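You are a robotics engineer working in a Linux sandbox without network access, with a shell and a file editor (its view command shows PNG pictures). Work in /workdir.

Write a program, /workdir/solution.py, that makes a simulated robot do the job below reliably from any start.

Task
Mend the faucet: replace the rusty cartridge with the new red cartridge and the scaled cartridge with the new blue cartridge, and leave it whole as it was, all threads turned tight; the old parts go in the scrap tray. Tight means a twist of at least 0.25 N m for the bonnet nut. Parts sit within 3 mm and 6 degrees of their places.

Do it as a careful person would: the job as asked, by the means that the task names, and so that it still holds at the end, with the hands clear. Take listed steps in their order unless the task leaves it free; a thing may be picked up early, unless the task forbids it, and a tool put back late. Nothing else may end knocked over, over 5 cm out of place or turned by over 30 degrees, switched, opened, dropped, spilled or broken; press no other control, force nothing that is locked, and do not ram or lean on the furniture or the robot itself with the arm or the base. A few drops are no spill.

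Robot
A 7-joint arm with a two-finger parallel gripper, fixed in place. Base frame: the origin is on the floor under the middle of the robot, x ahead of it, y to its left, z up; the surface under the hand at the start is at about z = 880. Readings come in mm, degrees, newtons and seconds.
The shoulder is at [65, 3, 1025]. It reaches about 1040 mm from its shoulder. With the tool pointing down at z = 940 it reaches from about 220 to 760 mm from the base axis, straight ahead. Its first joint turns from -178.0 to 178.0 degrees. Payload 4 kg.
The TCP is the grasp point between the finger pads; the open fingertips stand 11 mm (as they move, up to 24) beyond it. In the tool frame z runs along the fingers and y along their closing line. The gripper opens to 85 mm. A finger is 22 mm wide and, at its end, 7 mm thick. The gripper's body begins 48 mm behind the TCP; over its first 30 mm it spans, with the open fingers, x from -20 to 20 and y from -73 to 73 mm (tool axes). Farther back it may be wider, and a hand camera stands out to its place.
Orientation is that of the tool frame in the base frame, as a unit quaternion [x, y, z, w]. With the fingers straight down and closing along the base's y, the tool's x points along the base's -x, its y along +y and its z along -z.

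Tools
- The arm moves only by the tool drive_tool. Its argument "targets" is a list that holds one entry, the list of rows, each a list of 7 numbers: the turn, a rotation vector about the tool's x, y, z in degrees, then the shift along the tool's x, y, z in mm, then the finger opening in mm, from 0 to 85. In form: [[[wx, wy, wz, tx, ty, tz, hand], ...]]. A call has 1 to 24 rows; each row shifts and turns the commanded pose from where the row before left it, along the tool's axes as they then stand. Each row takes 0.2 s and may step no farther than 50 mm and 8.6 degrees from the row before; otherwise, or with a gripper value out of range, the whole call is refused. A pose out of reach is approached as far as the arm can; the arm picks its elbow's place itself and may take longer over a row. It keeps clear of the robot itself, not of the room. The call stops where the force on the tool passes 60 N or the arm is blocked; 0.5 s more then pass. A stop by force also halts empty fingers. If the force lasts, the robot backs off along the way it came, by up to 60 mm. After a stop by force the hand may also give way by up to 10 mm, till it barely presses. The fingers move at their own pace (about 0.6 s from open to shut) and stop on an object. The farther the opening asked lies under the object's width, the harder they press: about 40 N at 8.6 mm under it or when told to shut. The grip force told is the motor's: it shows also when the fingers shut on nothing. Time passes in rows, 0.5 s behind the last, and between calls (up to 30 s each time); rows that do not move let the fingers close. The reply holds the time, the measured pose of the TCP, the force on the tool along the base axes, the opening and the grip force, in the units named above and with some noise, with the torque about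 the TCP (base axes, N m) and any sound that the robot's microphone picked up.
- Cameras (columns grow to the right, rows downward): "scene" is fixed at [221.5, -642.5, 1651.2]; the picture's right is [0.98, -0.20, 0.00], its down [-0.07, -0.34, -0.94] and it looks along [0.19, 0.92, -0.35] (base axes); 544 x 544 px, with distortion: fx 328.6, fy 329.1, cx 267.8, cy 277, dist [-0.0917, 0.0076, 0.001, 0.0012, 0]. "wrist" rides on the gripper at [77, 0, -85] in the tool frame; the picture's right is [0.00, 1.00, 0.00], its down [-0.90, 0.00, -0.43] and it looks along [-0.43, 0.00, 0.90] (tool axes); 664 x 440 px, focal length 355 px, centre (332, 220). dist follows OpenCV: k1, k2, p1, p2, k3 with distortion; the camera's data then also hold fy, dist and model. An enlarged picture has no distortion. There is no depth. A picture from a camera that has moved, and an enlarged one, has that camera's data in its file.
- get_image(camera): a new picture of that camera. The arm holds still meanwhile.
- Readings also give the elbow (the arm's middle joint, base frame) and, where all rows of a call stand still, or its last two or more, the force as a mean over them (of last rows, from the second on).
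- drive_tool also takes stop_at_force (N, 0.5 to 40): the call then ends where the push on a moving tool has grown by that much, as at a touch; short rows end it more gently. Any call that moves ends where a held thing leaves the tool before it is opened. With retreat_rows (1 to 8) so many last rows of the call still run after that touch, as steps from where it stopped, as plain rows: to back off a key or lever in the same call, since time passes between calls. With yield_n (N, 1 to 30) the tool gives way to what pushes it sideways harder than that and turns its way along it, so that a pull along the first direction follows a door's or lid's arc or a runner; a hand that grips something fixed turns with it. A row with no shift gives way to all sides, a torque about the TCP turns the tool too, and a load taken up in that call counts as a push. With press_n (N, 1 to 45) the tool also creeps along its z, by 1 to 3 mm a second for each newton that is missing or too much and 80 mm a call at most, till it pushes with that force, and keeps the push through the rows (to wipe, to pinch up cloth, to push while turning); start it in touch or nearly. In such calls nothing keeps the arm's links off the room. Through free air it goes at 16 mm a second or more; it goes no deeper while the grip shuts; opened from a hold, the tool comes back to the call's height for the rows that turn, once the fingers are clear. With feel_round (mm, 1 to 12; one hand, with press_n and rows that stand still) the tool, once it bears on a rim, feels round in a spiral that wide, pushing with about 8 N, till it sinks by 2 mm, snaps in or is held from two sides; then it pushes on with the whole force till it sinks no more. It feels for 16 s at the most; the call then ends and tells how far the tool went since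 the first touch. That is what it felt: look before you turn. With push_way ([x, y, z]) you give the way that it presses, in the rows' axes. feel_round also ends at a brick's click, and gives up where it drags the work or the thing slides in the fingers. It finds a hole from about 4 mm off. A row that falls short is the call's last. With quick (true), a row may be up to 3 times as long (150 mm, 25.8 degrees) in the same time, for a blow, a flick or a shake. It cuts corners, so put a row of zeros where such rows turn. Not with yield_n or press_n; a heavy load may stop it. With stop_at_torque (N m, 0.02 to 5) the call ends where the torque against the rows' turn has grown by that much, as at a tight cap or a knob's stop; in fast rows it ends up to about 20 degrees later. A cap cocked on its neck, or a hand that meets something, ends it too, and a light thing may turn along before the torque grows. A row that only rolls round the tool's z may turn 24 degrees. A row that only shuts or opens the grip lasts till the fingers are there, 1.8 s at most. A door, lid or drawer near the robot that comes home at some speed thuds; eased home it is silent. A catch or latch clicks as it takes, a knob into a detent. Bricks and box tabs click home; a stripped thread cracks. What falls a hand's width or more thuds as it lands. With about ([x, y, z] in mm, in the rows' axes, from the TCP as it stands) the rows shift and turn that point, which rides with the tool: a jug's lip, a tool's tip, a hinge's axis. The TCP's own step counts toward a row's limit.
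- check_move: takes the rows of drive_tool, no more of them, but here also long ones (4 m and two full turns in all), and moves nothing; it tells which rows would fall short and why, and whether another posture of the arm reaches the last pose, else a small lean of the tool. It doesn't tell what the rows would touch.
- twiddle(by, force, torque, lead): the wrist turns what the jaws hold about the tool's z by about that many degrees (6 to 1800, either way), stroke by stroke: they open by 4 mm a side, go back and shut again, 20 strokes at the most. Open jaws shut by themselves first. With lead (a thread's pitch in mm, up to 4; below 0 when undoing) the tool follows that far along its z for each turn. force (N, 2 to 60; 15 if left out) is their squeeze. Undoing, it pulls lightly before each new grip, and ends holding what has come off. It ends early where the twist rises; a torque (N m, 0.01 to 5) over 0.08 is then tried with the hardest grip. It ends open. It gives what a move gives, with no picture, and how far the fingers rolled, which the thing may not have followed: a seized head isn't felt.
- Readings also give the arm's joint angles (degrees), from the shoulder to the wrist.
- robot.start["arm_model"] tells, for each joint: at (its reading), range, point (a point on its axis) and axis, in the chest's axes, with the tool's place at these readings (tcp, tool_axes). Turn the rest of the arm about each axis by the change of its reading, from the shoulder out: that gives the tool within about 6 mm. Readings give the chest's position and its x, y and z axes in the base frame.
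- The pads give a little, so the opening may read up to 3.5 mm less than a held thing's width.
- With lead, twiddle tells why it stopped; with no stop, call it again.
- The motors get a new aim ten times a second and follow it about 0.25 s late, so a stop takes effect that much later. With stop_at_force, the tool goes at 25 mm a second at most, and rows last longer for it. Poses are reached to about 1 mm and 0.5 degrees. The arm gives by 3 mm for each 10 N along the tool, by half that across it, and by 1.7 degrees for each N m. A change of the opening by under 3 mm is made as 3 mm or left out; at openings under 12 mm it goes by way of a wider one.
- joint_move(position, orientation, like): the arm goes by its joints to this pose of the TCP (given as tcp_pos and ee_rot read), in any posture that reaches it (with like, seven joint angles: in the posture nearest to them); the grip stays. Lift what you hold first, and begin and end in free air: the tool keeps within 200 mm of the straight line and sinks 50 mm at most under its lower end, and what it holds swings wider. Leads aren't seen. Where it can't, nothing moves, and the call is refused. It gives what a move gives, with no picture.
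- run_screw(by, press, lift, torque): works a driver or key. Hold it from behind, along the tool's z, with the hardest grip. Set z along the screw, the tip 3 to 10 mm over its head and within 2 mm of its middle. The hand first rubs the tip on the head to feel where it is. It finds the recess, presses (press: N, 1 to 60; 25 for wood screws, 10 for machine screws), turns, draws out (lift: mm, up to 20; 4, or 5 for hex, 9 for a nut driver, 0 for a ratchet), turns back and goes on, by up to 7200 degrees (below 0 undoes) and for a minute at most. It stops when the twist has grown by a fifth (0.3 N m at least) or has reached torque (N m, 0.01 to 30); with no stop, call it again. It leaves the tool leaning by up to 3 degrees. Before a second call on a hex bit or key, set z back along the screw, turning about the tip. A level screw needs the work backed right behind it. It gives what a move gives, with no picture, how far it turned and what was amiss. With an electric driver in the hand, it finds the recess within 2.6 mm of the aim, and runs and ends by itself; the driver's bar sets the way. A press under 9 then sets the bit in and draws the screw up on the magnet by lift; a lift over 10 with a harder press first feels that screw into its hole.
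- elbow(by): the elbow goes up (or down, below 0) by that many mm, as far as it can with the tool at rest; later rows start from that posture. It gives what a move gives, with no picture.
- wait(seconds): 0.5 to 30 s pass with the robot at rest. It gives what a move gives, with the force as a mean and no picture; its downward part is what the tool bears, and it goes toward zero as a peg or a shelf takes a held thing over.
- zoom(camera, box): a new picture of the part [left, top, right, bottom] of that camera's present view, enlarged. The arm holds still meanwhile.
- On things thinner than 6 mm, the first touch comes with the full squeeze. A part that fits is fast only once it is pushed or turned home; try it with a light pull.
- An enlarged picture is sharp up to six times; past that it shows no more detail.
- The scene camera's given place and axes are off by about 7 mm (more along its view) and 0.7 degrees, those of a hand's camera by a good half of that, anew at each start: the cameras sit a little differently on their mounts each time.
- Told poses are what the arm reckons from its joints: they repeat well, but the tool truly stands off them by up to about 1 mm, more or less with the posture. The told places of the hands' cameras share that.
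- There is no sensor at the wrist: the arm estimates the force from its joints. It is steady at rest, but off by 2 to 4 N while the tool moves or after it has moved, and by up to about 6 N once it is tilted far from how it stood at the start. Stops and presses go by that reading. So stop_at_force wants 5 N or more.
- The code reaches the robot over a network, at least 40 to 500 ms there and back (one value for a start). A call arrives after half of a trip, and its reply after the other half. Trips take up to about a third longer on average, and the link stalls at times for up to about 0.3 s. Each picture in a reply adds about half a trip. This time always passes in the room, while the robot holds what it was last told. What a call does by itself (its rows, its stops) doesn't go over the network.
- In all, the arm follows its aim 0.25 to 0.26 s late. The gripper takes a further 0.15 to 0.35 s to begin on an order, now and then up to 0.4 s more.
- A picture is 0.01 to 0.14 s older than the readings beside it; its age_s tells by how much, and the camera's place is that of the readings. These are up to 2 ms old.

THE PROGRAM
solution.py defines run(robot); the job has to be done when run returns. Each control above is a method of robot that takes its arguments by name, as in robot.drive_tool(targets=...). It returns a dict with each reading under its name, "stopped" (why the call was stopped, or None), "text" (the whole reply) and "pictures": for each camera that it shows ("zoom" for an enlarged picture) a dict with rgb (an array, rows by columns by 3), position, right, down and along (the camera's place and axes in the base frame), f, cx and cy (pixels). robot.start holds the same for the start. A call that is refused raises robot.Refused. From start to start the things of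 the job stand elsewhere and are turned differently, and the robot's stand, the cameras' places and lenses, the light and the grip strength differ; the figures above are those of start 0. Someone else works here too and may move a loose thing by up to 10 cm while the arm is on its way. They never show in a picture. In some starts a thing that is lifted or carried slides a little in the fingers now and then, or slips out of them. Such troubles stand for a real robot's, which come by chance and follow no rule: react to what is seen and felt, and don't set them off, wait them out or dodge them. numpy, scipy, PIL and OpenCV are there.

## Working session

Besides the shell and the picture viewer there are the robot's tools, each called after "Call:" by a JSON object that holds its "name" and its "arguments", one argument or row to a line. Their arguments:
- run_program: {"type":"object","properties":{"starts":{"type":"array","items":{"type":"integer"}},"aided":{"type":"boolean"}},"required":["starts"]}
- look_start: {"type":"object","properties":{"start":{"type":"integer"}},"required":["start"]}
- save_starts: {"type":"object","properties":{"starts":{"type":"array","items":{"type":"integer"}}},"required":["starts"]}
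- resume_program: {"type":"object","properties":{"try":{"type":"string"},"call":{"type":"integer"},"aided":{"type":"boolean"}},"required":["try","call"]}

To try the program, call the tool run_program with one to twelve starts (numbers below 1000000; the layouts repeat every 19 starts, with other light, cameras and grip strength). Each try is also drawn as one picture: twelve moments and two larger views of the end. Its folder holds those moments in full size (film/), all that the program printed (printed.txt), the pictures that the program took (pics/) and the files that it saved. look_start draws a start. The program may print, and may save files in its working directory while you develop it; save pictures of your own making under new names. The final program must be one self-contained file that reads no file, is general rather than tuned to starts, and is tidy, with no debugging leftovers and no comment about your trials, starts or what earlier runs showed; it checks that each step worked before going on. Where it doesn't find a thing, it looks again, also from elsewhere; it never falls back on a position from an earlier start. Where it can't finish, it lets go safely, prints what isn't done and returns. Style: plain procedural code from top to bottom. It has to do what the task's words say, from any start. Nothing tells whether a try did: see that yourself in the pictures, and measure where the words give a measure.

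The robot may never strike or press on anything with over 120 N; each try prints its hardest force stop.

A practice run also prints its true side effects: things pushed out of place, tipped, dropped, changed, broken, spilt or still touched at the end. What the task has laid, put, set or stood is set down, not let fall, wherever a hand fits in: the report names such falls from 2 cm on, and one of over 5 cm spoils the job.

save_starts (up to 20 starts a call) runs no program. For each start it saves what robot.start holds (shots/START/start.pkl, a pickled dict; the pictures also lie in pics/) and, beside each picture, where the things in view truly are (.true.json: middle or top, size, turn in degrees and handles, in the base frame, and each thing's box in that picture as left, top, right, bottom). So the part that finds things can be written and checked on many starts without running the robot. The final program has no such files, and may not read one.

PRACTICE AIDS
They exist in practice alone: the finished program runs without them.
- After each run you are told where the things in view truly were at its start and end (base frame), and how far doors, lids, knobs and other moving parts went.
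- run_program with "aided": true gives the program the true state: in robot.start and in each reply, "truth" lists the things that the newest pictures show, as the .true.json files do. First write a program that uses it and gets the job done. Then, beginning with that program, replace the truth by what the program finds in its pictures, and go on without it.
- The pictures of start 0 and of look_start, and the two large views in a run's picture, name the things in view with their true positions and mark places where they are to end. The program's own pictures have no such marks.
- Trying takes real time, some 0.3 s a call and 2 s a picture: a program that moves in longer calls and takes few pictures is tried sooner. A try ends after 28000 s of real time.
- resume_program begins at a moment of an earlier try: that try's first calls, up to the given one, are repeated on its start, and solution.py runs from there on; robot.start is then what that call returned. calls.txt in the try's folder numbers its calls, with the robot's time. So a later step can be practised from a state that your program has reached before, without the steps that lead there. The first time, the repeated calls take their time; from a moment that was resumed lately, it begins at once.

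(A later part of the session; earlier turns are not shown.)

Call:
{"name": "run_program", "arguments": {
  "starts": [60,61,62,63,64,65,66,67,68,69,70,71],
  "aided": true
}}

```text
start 60: the program ran to its end; ended at 1224 s after 796 calls; force stops 0; side effects: none; picture: runs/045_start60/film.png
truly, at the start (base frame, mm): red cartridge middle [261.0, 75.0, 915.0], turned -14.0 degrees; blue cartridge middle [241.0, 140.0, 915.0], turned -11.0 degrees; bonnet nut middle [582.0, 25.0, 970.0], turned -180.0 degrees; hot lever handle middle [603.0, 25.0, 1009.0], turned -180.0 degrees; bonnet nut middle [378.0, 25.0, 970.0], turned -180.0 degrees; cold lever handle middle [357.0, 25.0, 1009.0], turned -180.0 degrees; faucet scrap top [718.0, -30.0, 884.0], turned 155.0 degrees; copper pipe piece middle [358.0, -270.0, 887.0], turned 83.0 degrees; copper pipe piece middle [427.0, -250.0, 887.0], turned 94.0 degrees; tool battery middle [595.0, -275.0, 910.0], turned -17.0 degrees; faucet stand middle [480.0, 40.0, 985.0], turned -180.0 degrees
truly, at the end (base frame, mm): red cartridge middle [581.0, 25.0, 979.0], turned 0.0 degrees; bonnet nut middle [582.0, 25.0, 970.0], turned -174.0 degrees; hot lever handle middle [603.0, 25.0, 1009.0], turned 179.0 degrees; bonnet nut middle [378.0, 25.0, 970.0], turned -167.0 degrees; cold lever handle middle [357.0, 24.0, 1010.0], turned -179.0 degrees; rusty cartridge middle [689.0, -56.0, 919.0], turned 180.0 degrees; scaled cartridge middle [718.0, 10.0, 919.0], turned -160.0 degrees; faucet scrap top [718.0, -30.0, 884.0], turned 155.0 degrees; scrap tray middle [718.0, -30.0, 895.0], turned 155.0 degrees; copper coupling middle [796.0, -175.0, 896.0], turned 25.0 degrees; faucet stand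 middle [480.0, 40.0, 985.0], turned -180.0 degrees; drain drawer middle [604.0, 26.0, 761.0], slid to 0.0 (shut 0.0, open 344.0); tool battery middle [595.0, -275.0, 910.0], turned -17.0 degrees; tool battery middle [720.0, -300.0, 910.0], turned 9.0 degrees; faucet leaflet middle [1062.0, 35.0, 1013.0], turned -176.0 degrees; trap washer middle [993.0, -171.0, 882.0], turned -60.0 degrees
truly, parts that move: drain drawer slides from 0 (shut) to 344 (open) mm: 0 at the start, 0 to 0 on the way, 0 at the end; tape drawer slides from 0 (shut) to 344 (open) mm: 0 at the start, 0 to 0 on the way, 0 at the end
795 Both cartridges are replaced, the faucet is whole again and the old parts are in the scrap tray.

start 61: the program ran to its end; ended at 1273 s after 856 calls; force stops 0; side effects: none; picture: runs/045_start61/film.png
truly, at the start (base frame, mm): red cartridge middle [334.0, -57.0, 915.0], turned -166.0 degrees; blue cartridge middle [256.0, -167.0, 915.0], turned -114.0 degrees; bonnet nut middle [535.0, -287.0, 970.0], turned 135.0 degrees; hot lever handle middle [550.0, -303.0, 1009.0], turned 135.0 degrees; bonnet nut middle [391.0, -144.0, 970.0], turned 135.0 degrees; cold lever handle middle [376.0, -128.0, 1009.0], turned 135.0 degrees; scaled cartridge middle [391.0, -144.0, 979.0], turned 135.0 degrees; faucet scrap top [662.0, -354.0, 884.0], turned 117.0 degrees; faucet stand middle [474.0, -205.0, 985.0], turned 135.0 degrees
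truly, at the end (base frame, mm): bonnet nut middle [535.0, -287.0, 970.0], turned 136.0 degrees; hot lever handle middle [550.0, -303.0, 1009.0], turned 134.0 degrees; bonnet nut middle [391.0, -144.0, 970.0], turned 138.0 degrees; cold lever handle middle [376.0, -128.0, 1009.0], turned 136.0 degrees; rusty cartridge middle [619.0, -357.0, 919.0], turned 140.0 degrees; scaled cartridge middle [687.0, -322.0, 919.0], turned 121.0 degrees; faucet scrap top [662.0, -354.0, 884.0], turned 117.0 degrees; scrap tray middle [662.0, -354.0, 895.0], turned 117.0 degrees; faucet stand middle [474.0, -204.0, 985.0], turned 135.0 degrees; drain drawer middle [552.0, -303.0, 761.0], slid to 0.0 (shut 0.0, open 344.0); copper coupling middle [546.0, -580.0, 896.0], turned -20.0 degrees; thread tape spool middle [607.0, -662.0, 888.0], turned 18.0 degrees; tool battery middle [333.0, -509.0, 910.0], turned -62.0 degrees; faucet leaflet middle [899.0, -628.0, 1013.0], turned 130.0 degrees; tool battery middle [403.0, -615.0, 910.0], turned -36.0 degrees
truly, parts that move: drain drawer slides from 0 (shut) to 344 (open) mm: 0 at the start, 0 to 0 on the way, 0 at the end; tape drawer slides from 0 (shut) to 344 (open) mm: 0 at the start, 0 to 0 on the way, 0 at the end
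855 Both cartridges are replaced, the faucet is whole again and the old parts are in the scrap tray.

start 62: the program ran to its end; ended at 1572 s after 1012 calls; force stops 0; side effects: none; picture: runs/045_start62/film.png
truly, at the start (base frame, mm): red cartridge middle [657.0, 308.0, 915.0], turned -166.0 degrees; blue cartridge middle [263.0, 155.0, 915.0], turned 108.0 degrees; bonnet nut middle [582.0, 225.0, 970.0], turned -180.0 degrees; hot lever handle middle [603.0, 225.0, 1009.0], turned -180.0 degrees; bonnet nut middle [378.0, 225.0, 970.0], turned -180.0 degrees; cold lever handle middle [357.0, 225.0, 1009.0], turned -180.0 degrees; faucet scrap top [725.0, 156.0, 884.0], turned -179.0 degrees; faucet stand middle [480.0, 240.0, 985.0], turned -180.0 degrees
truly, at the end (base frame, mm): bonnet nut middle [581.0, 225.0, 970.0], turned -174.0 degrees; hot lever handle middle [603.0, 225.0, 1009.0], turned -179.0 degrees; bonnet nut middle [378.0, 223.0, 970.0], turned -106.0 degrees; cold lever handle middle [357.0, 222.0, 1010.0], turned -179.0 degrees; rusty cartridge middle [706.0, 121.0, 919.0], turned 160.0 degrees; scaled cartridge middle [706.0, 192.0, 919.0], turned -159.0 degrees; faucet scrap top [725.0, 156.0, 884.0], turned -179.0 degrees; scrap tray middle [725.0, 156.0, 895.0], turned -179.0 degrees; faucet stand middle [480.0, 239.0, 985.0], turned -179.0 degrees; copper coupling middle [796.0, 25.0, 896.0], turned 25.0 degrees; tool battery middle [595.0, -75.0, 910.0], turned -17.0 degrees; tool battery middle [720.0, -100.0, 910.0], turned 9.0 degrees; thread tape spool middle [897.0, 11.0, 888.0], turned 63.0 degrees; thirty amp fuse middle [841.0, -92.0, 887.0], turned 32.0 degrees; copper pipe piece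 middle [427.0, -50.0, 887.0], turned 94.0 degrees; trap washer middle [993.0, 29.0, 882.0], turned -60.0 degrees
truly, parts that move: drain drawer slides from 0 (shut) to 344 (open) mm: 0 at the start, 0 to 0 on the way, 0 at the end; tape drawer slides from 0 (shut) to 344 (open) mm: 0 at the start, 0 to 0 on the way, 0 at the end
388 Trying again: the hot handle slipped out of the fingers.
433 Trying again: the hot handle has slid in the fingers.
701 Trying again: the cold bonnet nut slipped out of the fingers.
1011 Both cartridges are replaced, the faucet is whole again and the old parts are in the scrap tray.

start 63: the program ran to its end; ended at 1169 s after 816 calls; force stops 0; side effects: none; picture: runs/045_start63/film.png
truly, at the start (base frame, mm): red cartridge middle [241.0, -84.0, 915.0], turned 93.0 degrees; blue cartridge middle [299.0, -7.0, 915.0], turned 173.0 degrees; bonnet nut middle [535.0, -217.0, 970.0], turned 135.0 degrees; hot lever handle middle [550.0, -232.0, 1009.0], turned 135.0 degrees; bonnet nut middle [391.0, -73.0, 970.0], turned 135.0 degrees; cold lever handle middle [376.0, -58.0, 1009.0], turned 135.0 degrees; faucet scrap top [590.0, -373.0, 884.0], turned 148.0 degrees; faucet stand middle [474.0, -134.0, 985.0], turned 135.0 degrees; copper pipe piece middle [231.0, -302.0, 887.0], turned 49.0 degrees; copper pipe piece middle [168.0, -267.0, 887.0], turned 38.0 degrees
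truly, at the end (base frame, mm): bonnet nut middle [535.0, -217.0, 970.0], turned 143.0 degrees; hot lever handle middle [550.0, -232.0, 1009.0], turned 134.0 degrees; bonnet nut middle [391.0, -73.0, 970.0], turned 141.0 degrees; cold lever handle middle [376.0, -58.0, 1009.0], turned 135.0 degrees; rusty cartridge middle [577.0, -362.0, 919.0], turned 120.0 degrees; scaled cartridge middle [627.0, -352.0, 919.0], turned 140.0 degrees; faucet scrap top [590.0, -373.0, 884.0], turned 148.0 degrees; scrap tray middle [590.0, -373.0, 895.0], turned 148.0 degrees; copper coupling middle [546.0, -509.0, 896.0], turned -20.0 degrees; faucet stand middle [474.0, -134.0, 985.0], turned 135.0 degrees; thread tape spool middle [607.0, -591.0, 888.0], turned 18.0 degrees; tool battery middle [333.0, -438.0, 910.0], turned -62.0 degrees; tool battery middle [403.0, -544.0, 910.0], turned -36.0 degrees; thirty amp fuse middle [495.0, -625.0, 887.0], turned -13.0 degrees; trap washer middle [688.0, -646.0, 882.0], turned -105.0 degrees; faucet leaflet middle [884.0, -573.0, 1013.0], turned 127.0 degrees
truly, parts that move: drain drawer slides from 0 (shut) to 344 (open) mm: 0 at the start, 0 to 0 on the way, 0 at the end
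815 Both cartridges are replaced, the faucet is whole again and the old parts are in the scrap tray.

start 64: the program ran to its end; ended at 1195 s after 820 calls; force stops 0; side effects: none; picture: runs/045_start64/film.png
truly, at the start (base frame, mm): red cartridge middle [244.0, 300.0, 915.0], turned -147.0 degrees; blue cartridge middle [371.0, 146.0, 915.0], turned 45.0 degrees; bonnet nut middle [532.0, 275.0, 970.0], turned -180.0 degrees; hot lever handle middle [553.0, 275.0, 1009.0], turned -180.0 degrees; bonnet nut middle [328.0, 275.0, 970.0], turned -180.0 degrees; cold lever handle middle [307.0, 275.0, 1009.0], turned -180.0 degrees; rusty cartridge middle [532.0, 275.0, 979.0], turned -180.0 degrees; scaled cartridge middle [328.0, 275.0, 979.0], turned -180.0 degrees; faucet scrap top [647.0, 190.0, 884.0], turned -176.0 degrees; copper pipe piece middle [377.0, 0.0, 887.0], turned 94.0 degrees; copper pipe piece middle [308.0, -20.0, 887.0], turned 83.0 degrees; tool battery middle [545.0, -25.0, 910.0], turned -17.0 degrees; faucet stand middle [430.0, 290.0, 985.0], turned -180.0 degrees; tool battery middle [670.0, -50.0, 910.0], turned 9.0 degrees; scrap tray middle [647.0, 190.0, 895.0], turned -176.0 degrees
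truly, at the end (base frame, mm): red cartridge middle [531.0, 275.0, 979.0], turned -179.0 degrees; bonnet nut middle [532.0, 275.0, 970.0], turned 156.0 degrees; hot lever handle middle [553.0, 275.0, 1009.0], turned 180.0 degrees; bonnet nut middle [328.0, 275.0, 970.0], turned -174.0 degrees; cold lever handle middle [307.0, 275.0, 1010.0], turned -180.0 degrees; rusty cartridge middle [629.0, 155.0, 919.0], turned 159.0 degrees; scaled cartridge middle [626.0, 226.0, 919.0], turned 140.0 degrees; faucet scrap top [647.0, 191.0, 884.0], turned -176.0 degrees; scrap tray middle [647.0, 191.0, 895.0], turned -176.0 degrees; faucet stand middle [430.0, 291.0, 985.0], turned 180.0 degrees; copper coupling middle [746.0, 75.0, 896.0], turned 25.0 degrees; tool battery middle [545.0, -25.0, 910.0], turned -17.0 degrees; tool battery middle [670.0, -50.0, 910.0], turned 9.0 degrees; thread tape spool middle [847.0, 61.0, 888.0], turned 63.0 degrees; thirty amp fuse middle [791.0, -42.0, 887.0], turned 32.0 degrees; faucet leaflet middle [983.0, 253.0, 1013.0], turned 176.0 degrees
truly, parts that move: drain drawer slides from 0 (shut) to 344 (open) mm: 0 at the start, 0 to 0 on the way, 0 at the end
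819 Both cartridges are replaced, the faucet is whole again and the old parts are in the scrap tray.

start 65: the program ran to its end; ended at 1282 s after 839 calls; force stops 0; side effects: none; picture: runs/045_start65/film.png
truly, at the start (base frame, mm): red cartridge middle [443.0, 28.0, 915.0], turned -89.0 degrees; blue cartridge middle [378.0, 19.0, 915.0], turned -116.0 degrees; bonnet nut middle [582.0, 125.0, 970.0], turned -180.0 degrees; hot lever handle middle [603.0, 125.0, 1009.0], turned -180.0 degrees; bonnet nut middle [378.0, 125.0, 970.0], turned -180.0 degrees; cold lever handle middle [357.0, 125.0, 1009.0], turned -180.0 degrees; faucet scrap top [726.0, 108.0, 884.0], turned 157.0 degrees; faucet stand middle [480.0, 140.0, 985.0], turned -180.0 degrees
truly, at the end (base frame, mm): bonnet nut middle [582.0, 125.0, 970.0], turned -174.0 degrees; hot lever handle middle [603.0, 125.0, 1009.0], turned -179.0 degrees; bonnet nut middle [378.0, 125.0, 970.0], turned -177.0 degrees; cold lever handle middle [357.0, 125.0, 1009.0], turned 180.0 degrees; rusty cartridge middle [696.0, 80.0, 919.0], turned -180.0 degrees; scaled cartridge middle [726.0, 145.0, 919.0], turned -180.0 degrees; faucet scrap top [726.0, 108.0, 884.0], turned 157.0 degrees; scrap tray middle [726.0, 108.0, 895.0], turned 157.0 degrees; faucet stand middle [480.0, 140.0, 985.0], turned -180.0 degrees; copper coupling middle [796.0, -75.0, 896.0], turned 25.0 degrees; thread tape spool middle [897.0, -89.0, 888.0], turned 63.0 degrees; tool battery middle [595.0, -175.0, 910.0], turned -17.0 degrees; tool battery middle [720.0, -200.0, 910.0], turned 9.0 degrees; faucet leaflet middle [1057.0, 149.0, 1013.0], turned -178.0 degrees; thirty amp fuse middle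 [841.0, -192.0, 887.0], turned 32.0 degrees; trap washer middle [993.0, -71.0, 882.0], turned -60.0 degrees
truly, parts that move: drain drawer slides from 0 (shut) to 344 (open) mm: 0 at the start, 0 to 0 on the way, 0 at the end; tape drawer slides from 0 (shut) to 344 (open) mm: 0 at the start, 0 to 0 on the way, 0 at the end
377 Trying again: the hot handle has moved.
380 Trying again: the hot handle has moved.
838 Both cartridges are replaced, the faucet is whole again and the old parts are in the scrap tray.

start 66: the program ran to its end; ended at 1367 s after 837 calls; force stops 0; side effects: none; picture: runs/045_start66/film.png
truly, at the start (base frame, mm): red cartridge middle [400.0, -252.0, 915.0], turned -135.0 degrees; blue cartridge middle [242.0, -482.0, 915.0], turned 17.0 degrees; bonnet nut middle [375.0, -532.0, 970.0], turned 90.0 degrees; hot lever handle middle [375.0, -553.0, 1009.0], turned 90.0 degrees; bonnet nut middle [375.0, -328.0, 970.0], turned 90.0 degrees; cold lever handle middle [375.0, -307.0, 1009.0], turned 90.0 degrees; rusty cartridge middle [375.0, -532.0, 979.0], turned 90.0 degrees; faucet stand middle [390.0, -430.0, 985.0], turned 90.0 degrees; copper pipe piece middle [80.0, -308.0, 887.0], turned -7.0 degrees; copper pipe piece middle [100.0, -377.0, 887.0], turned 4.0 degrees; tool battery middle [75.0, -545.0, 910.0], turned -107.0 degrees
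truly, at the end (base frame, mm): bonnet nut middle [375.0, -531.0, 970.0], turned 93.0 degrees; hot lever handle middle [375.0, -553.0, 1009.0], turned 89.0 degrees; bonnet nut middle [374.0, -328.0, 970.0], turned 128.0 degrees; cold lever handle middle [374.0, -307.0, 1009.0], turned 91.0 degrees; rusty cartridge middle [306.0, -652.0, 919.0], turned 40.0 degrees; scaled cartridge middle [371.0, -666.0, 919.0], turned -60.0 degrees; faucet scrap top [342.0, -663.0, 884.0], turned 95.0 degrees; scrap tray middle [342.0, -663.0, 895.0], turned 95.0 degrees; faucet stand middle [390.0, -430.0, 985.0], turned 90.0 degrees; copper coupling middle [175.0, -746.0, 896.0], turned -65.0 degrees; drain drawer middle [376.0, -554.0, 761.0], slid to 0.0 (shut 0.0, open 344.0); tool battery middle [75.0, -545.0, 910.0], turned -107.0 degrees; thread tape spool middle [161.0, -848.0, 888.0], turned -27.0 degrees; tool battery middle [50.0, -670.0, 910.0], turned -81.0 degrees; faucet leaflet middle [374.0, -977.0, 1013.0], turned 90.0 degrees; copper pipe piece middle [100.0, -377.0, 887.0], turned 4.0 degrees
truly, parts that move: drain drawer slides from 0 (shut) to 344 (open) mm: 0 at the start, 0 to 0 on the way, 0 at the end
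257 Trying again: the red cartridge has moved.
836 Both cartridges are replaced, the faucet is whole again and the old parts are in the scrap tray.

start 67: the program ran to its end; ended at 1330 s after 843 calls; force stops 0; side effects: none; picture: runs/045_start67/film.png
truly, at the start (base frame, mm): red cartridge middle [450.0, 42.0, 915.0], turned 140.0 degrees; blue cartridge middle [319.0, -24.0, 915.0], turned 23.0 degrees; bonnet nut middle [535.0, -217.0, 970.0], turned 135.0 degrees; hot lever handle middle [550.0, -232.0, 1009.0], turned 135.0 degrees; bonnet nut middle [391.0, -73.0, 970.0], turned 135.0 degrees; cold lever handle middle [376.0, -58.0, 1009.0], turned 135.0 degrees; faucet scrap top [663.0, -306.0, 884.0], turned 114.0 degrees; faucet stand middle [474.0, -134.0, 985.0], turned 135.0 degrees; copper pipe piece middle [231.0, -302.0, 887.0], turned 49.0 degrees; copper pipe piece middle [168.0, -267.0, 887.0], turned 38.0 degrees; tool battery middle [333.0, -438.0, 910.0], turned -62.0 degrees
truly, at the end (base frame, mm): red cartridge middle [535.0, -217.0, 979.0], turned 135.0 degrees; bonnet nut middle [535.0, -217.0, 970.0], turned 152.0 degrees; hot lever handle middle [550.0, -232.0, 1009.0], turned 135.0 degrees; bonnet nut middle [391.0, -73.0, 970.0], turned 129.0 degrees; cold lever handle middle [376.0, -58.0, 1010.0], turned 135.0 degrees; rusty cartridge middle [623.0, -303.0, 919.0], turned 140.0 degrees; scaled cartridge middle [689.0, -274.0, 919.0], turned 135.0 degrees; faucet scrap top [663.0, -306.0, 884.0], turned 114.0 degrees; scrap tray middle [663.0, -306.0, 895.0], turned 114.0 degrees; faucet stand middle [474.0, -134.0, 985.0], turned 135.0 degrees; copper coupling middle [546.0, -509.0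, 896.0], turned -20.0 degrees; drain drawer middle [552.0, -232.0, 761.0], slid to 0.0 (shut 0.0, open 344.0); faucet leaflet middle [871.0, -550.0, 1013.0], turned 136.0 degrees; thread tape spool middle [607.0, -591.0, 888.0], turned 18.0 degrees; tool battery middle [333.0, -438.0, 910.0], turned -62.0 degrees; tool battery middle [403.0, -544.0, 910.0], turned -36.0 degrees
truly, parts that move: drain drawer slides from 0 (shut) to 344 (open) mm: 0 at the start, 0 to 0 on the way, 0 at the end; tape drawer slides from 0 (shut) to 344 (open) mm: 0 at the start, 0 to 0 on the way, 0 at the end
288 Trying again: the hot bonnet nut has moved.
291 Trying again: the hot bonnet nut has moved.
842 Both cartridges are replaced, the faucet is whole again and the old parts are in the scrap tray.

start 68: the program ran to its end; ended at 1158 s after 807 calls; force stops 0; side effects: none; picture: runs/045_start68/film.png
truly, at the start (base frame, mm): red cartridge middle [389.0, 55.0, 915.0], turned -128.0 degrees; blue cartridge middle [406.0, 111.0, 915.0], turned 20.0 degrees; bonnet nut middle [570.0, -181.0, 970.0], turned 135.0 degrees; hot lever handle middle [586.0, -197.0, 1009.0], turned 135.0 degrees; bonnet nut middle [427.0, -38.0, 970.0], turned 135.0 degrees; cold lever handle middle [411.0, -22.0, 1009.0], turned 135.0 degrees; faucet scrap top [687.0, -270.0, 884.0], turned 139.0 degrees; faucet stand middle [509.0, -98.0, 985.0], turned 135.0 degrees
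truly, at the end (base frame, mm): bonnet nut middle [570.0, -181.0, 970.0], turned 141.0 degrees; hot lever handle middle [586.0, -197.0, 1009.0], turned 134.0 degrees; bonnet nut middle [427.0, -38.0, 970.0], turned 126.0 degrees; cold lever handle middle [412.0, -22.0, 1009.0], turned 134.0 degrees; rusty cartridge middle [649.0, -284.0, 919.0], turned 120.0 degrees; scaled cartridge middle [697.0, -231.0, 919.0], turned 120.0 degrees; faucet scrap top [687.0, -270.0, 884.0], turned 139.0 degrees; scrap tray middle [687.0, -270.0, 895.0], turned 139.0 degrees; faucet stand middle [509.0, -98.0, 985.0], turned 135.0 degrees; copper coupling middle [581.0, -474.0, 896.0], turned -20.0 degrees; drain drawer middle [587.0, -196.0, 761.0], slid to 0.0 (shut 0.0, open 344.0); faucet leaflet middle [868.0, -507.0, 1013.0], turned 130.0 degrees; tool battery middle [368.0, -403.0, 910.0], turned -62.0 degrees; thread tape spool middle [643.0, -556.0, 888.0], turned 18.0 degrees; tool battery middle [439.0, -509.0, 910.0], turned -36.0 degrees; thirty amp fuse middle [530.0, -589.0, 887.0], turned -13.0 degrees
truly, parts that move: drain drawer slides from 0 (shut) to 344 (open) mm: 0 at the start, 0 to 0 on the way, 0 at the end; tape drawer slides from 0 (shut) to 344 (open) mm: 0 at the start, 0 to 0 on the way, 0 at the end
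806 Both cartridges are replaced, the faucet is whole again and the old parts are in the scrap tray.

start 69: the program ran to its end; ended at 1245 s after 817 calls; force stops 0; side effects: none; picture: runs/045_start69/film.png
truly, at the start (base frame, mm): red cartridge middle [209.0, 356.0, 915.0], turned 159.0 degrees; blue cartridge middle [291.0, 161.0, 915.0], turned 176.0 degrees; bonnet nut middle [532.0, 275.0, 970.0], turned -180.0 degrees; hot lever handle middle [553.0, 275.0, 1009.0], turned 180.0 degrees; bonnet nut middle [328.0, 275.0, 970.0], turned -180.0 degrees; cold lever handle middle [307.0, 275.0, 1009.0], turned 180.0 degrees; faucet scrap top [646.0, 278.0, 884.0], turned -179.0 degrees; faucet stand middle [430.0, 290.0, 985.0], turned 180.0 degrees; copper pipe piece middle [377.0, 0.0, 887.0], turned 94.0 degrees; copper pipe piece middle [308.0, -20.0, 887.0], turned 83.0 degrees; tool battery middle [545.0, -25.0, 910.0], turned -17.0 degrees; scrap tray middle [646.0, 278.0, 895.0], turned -179.0 degrees; tool battery middle [670.0, -50.0, 910.0], turned 9.0 degrees
truly, at the end (base frame, mm): red cartridge middle [532.0, 275.0, 979.0], turned -179.0 degrees; bonnet nut middle [532.0, 275.0, 970.0], turned -172.0 degrees; hot lever handle middle [553.0, 274.0, 1009.0], turned 178.0 degrees; bonnet nut middle [328.0, 274.0, 970.0], turned -164.0 degrees; cold lever handle middle [307.0, 274.0, 1010.0], turned -179.0 degrees; rusty cartridge middle [628.0, 244.0, 919.0], turned -180.0 degrees; scaled cartridge middle [629.0, 315.0, 919.0], turned 120.0 degrees; faucet scrap top [646.0, 278.0, 884.0], turned -179.0 degrees; scrap tray middle [646.0, 278.0, 895.0], turned -179.0 degrees; faucet stand middle [430.0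, 290.0, 985.0], turned -180.0 degrees; copper coupling middle [746.0, 75.0, 896.0], turned 25.0 degrees; faucet leaflet middle [961.0, 255.0, 1013.0], turned -178.0 degrees; tool battery middle [545.0, -25.0, 910.0], turned -17.0 degrees; thread tape spool middle [847.0, 61.0, 888.0], turned 63.0 degrees; tool battery middle [670.0, -50.0, 910.0], turned 9.0 degrees; copper pipe piece middle [377.0, 0.0, 887.0], turned 94.0 degrees
truly, parts that move: drain drawer slides from 0 (shut) to 344 (open) mm: 0 at the start, 0 to 0 on the way, 0 at the end
816 Both cartridges are replaced, the faucet is whole again and the old parts are in the scrap tray.

start 70: the program ran to its end; ended at 1512 s after 850 calls; force stops 0; side effects: none; picture: runs/045_start70/film.png
truly, at the start (base frame, mm): red cartridge middle [409.0, 41.0, 915.0], turned -32.0 degrees; blue cartridge middle [254.0, -111.0, 915.0], turned 128.0 degrees; bonnet nut middle [570.0, -252.0, 970.0], turned 135.0 degrees; hot lever handle middle [586.0, -267.0, 1009.0], turned 135.0 degrees; bonnet nut middle [427.0, -108.0, 970.0], turned 135.0 degrees; cold lever handle middle [411.0, -93.0, 1009.0], turned 135.0 degrees; rusty cartridge middle [570.0, -252.0, 979.0], turned 135.0 degrees; faucet scrap top [685.0, -375.0, 884.0], turned 154.0 degrees; copper pipe piece middle [267.0, -337.0, 887.0], turned 49.0 degrees; copper pipe piece middle [204.0, -303.0, 887.0], turned 38.0 degrees; faucet stand middle [509.0, -169.0, 985.0], turned 135.0 degrees; tool battery middle [368.0, -474.0, 910.0], turned -62.0 degrees
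truly, at the end (base frame, mm): red cartridge middle [571.0, -251.0, 979.0], turned -44.0 degrees; bonnet nut middle [572.0, -251.0, 970.0], turned 145.0 degrees; hot lever handle middle [587.0, -266.0, 1009.0], turned 135.0 degrees; bonnet nut middle [427.0, -108.0, 970.0], turned 146.0 degrees; cold lever handle middle [411.0, -93.0, 1009.0], turned 136.0 degrees; rusty cartridge middle [683.0, -335.0, 919.0], turned 120.0 degrees; scaled cartridge middle [652.0, -400.0, 919.0], turned 120.0 degrees; faucet scrap top [685.0, -375.0, 884.0], turned 154.0 degrees; scrap tray middle [685.0, -375.0, 895.0], turned 154.0 degrees; copper coupling middle [581.0, -545.0, 896.0], turned -20.0 degrees; faucet stand middle [510.0, -169.0, 985.0], turned 135.0 degrees; thread tape spool middle [643.0, -627.0, 888.0], turned 18.0 degrees; tool battery middle [368.0, -474.0, 910.0], turned -62.0 degrees; tool battery middle [439.0, -580.0, 910.0], turned -36.0 degrees; thirty amp fuse middle [530.0, -660.0, 887.0], turned -13.0 degrees; trap washer middle [723.0, -681.0, 882.0], turned -105.0 degrees
truly, parts that move: drain drawer slides from 0 (shut) to 344 (open) mm: 0 at the start, 0 to 0 on the way, 0 at the end; tape drawer slides from 0 (shut) to 344 (open) mm: 0 at the start, 0 to 0 on the way, 0 at the end
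774 Trying again: the cold handle has moved.
849 Both cartridges are replaced, the faucet is whole again and the old parts are in the scrap tray.

start 71: the program ran to its end; ended at 1226 s after 856 calls; force stops 0; side effects: none; picture: runs/045_start71/film.png
truly, at the start (base frame, mm): red cartridge middle [263.0, 40.0, 915.0], turned -134.0 degrees; blue cartridge middle [184.0, 298.0, 915.0], turned -22.0 degrees; bonnet nut middle [532.0, 175.0, 970.0], turned -180.0 degrees; hot lever handle middle [553.0, 175.0, 1009.0], turned -180.0 degrees; bonnet nut middle [328.0, 175.0, 970.0], turned -180.0 degrees; cold lever handle middle [307.0, 175.0, 1009.0], turned -180.0 degrees; faucet scrap top [654.0, 165.0, 884.0], turned 177.0 degrees; faucet stand middle [430.0, 190.0, 985.0], turned -180.0 degrees; copper pipe piece middle [377.0, -100.0, 887.0], turned 94.0 degrees; copper pipe piece middle [308.0, -120.0, 887.0], turned 83.0 degrees; tool battery middle [545.0, -125.0, 910.0], turned -17.0 degrees; scrap tray middle [654.0, 165.0, 895.0], turned 177.0 degrees; tool battery middle [670.0, -150.0, 910.0], turned 9.0 degrees; drain drawer middle [554.0, 176.0, 761.0], slid to 0.0 (shut 0.0, open 344.0)
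truly, at the end (base frame, mm): bonnet nut middle [532.0, 175.0, 970.0], turned -179.0 degrees; hot lever handle middle [554.0, 175.0, 1009.0], turned 179.0 degrees; bonnet nut middle [329.0, 174.0, 970.0], turned -170.0 degrees; cold lever handle middle [307.0, 174.0, 1009.0], turned -179.0 degrees; rusty cartridge middle [634.0, 128.0, 919.0], turned 180.0 degrees; scaled cartridge middle [638.0, 199.0, 919.0], turned 140.0 degrees; faucet scrap top [654.0, 166.0, 884.0], turned 177.0 degrees; faucet stand middle [430.0, 190.0, 985.0], turned -180.0 degrees; scrap tray middle [654.0, 166.0, 895.0], turned 177.0 degrees; drain drawer middle [554.0, 176.0, 761.0], slid to 0.0 (shut 0.0, open 344.0)
truly, parts that move: drain drawer slides from 0 (shut) to 344 (open) mm: 0 at the start, 0 to 0 on the way, 0 at the end; tape drawer slides from 0 (shut) to 344 (open) mm: 0 at the start, 0 to 0 on the way, 0 at the end
855 Not finished: the scrap tray is not to be seen.
```

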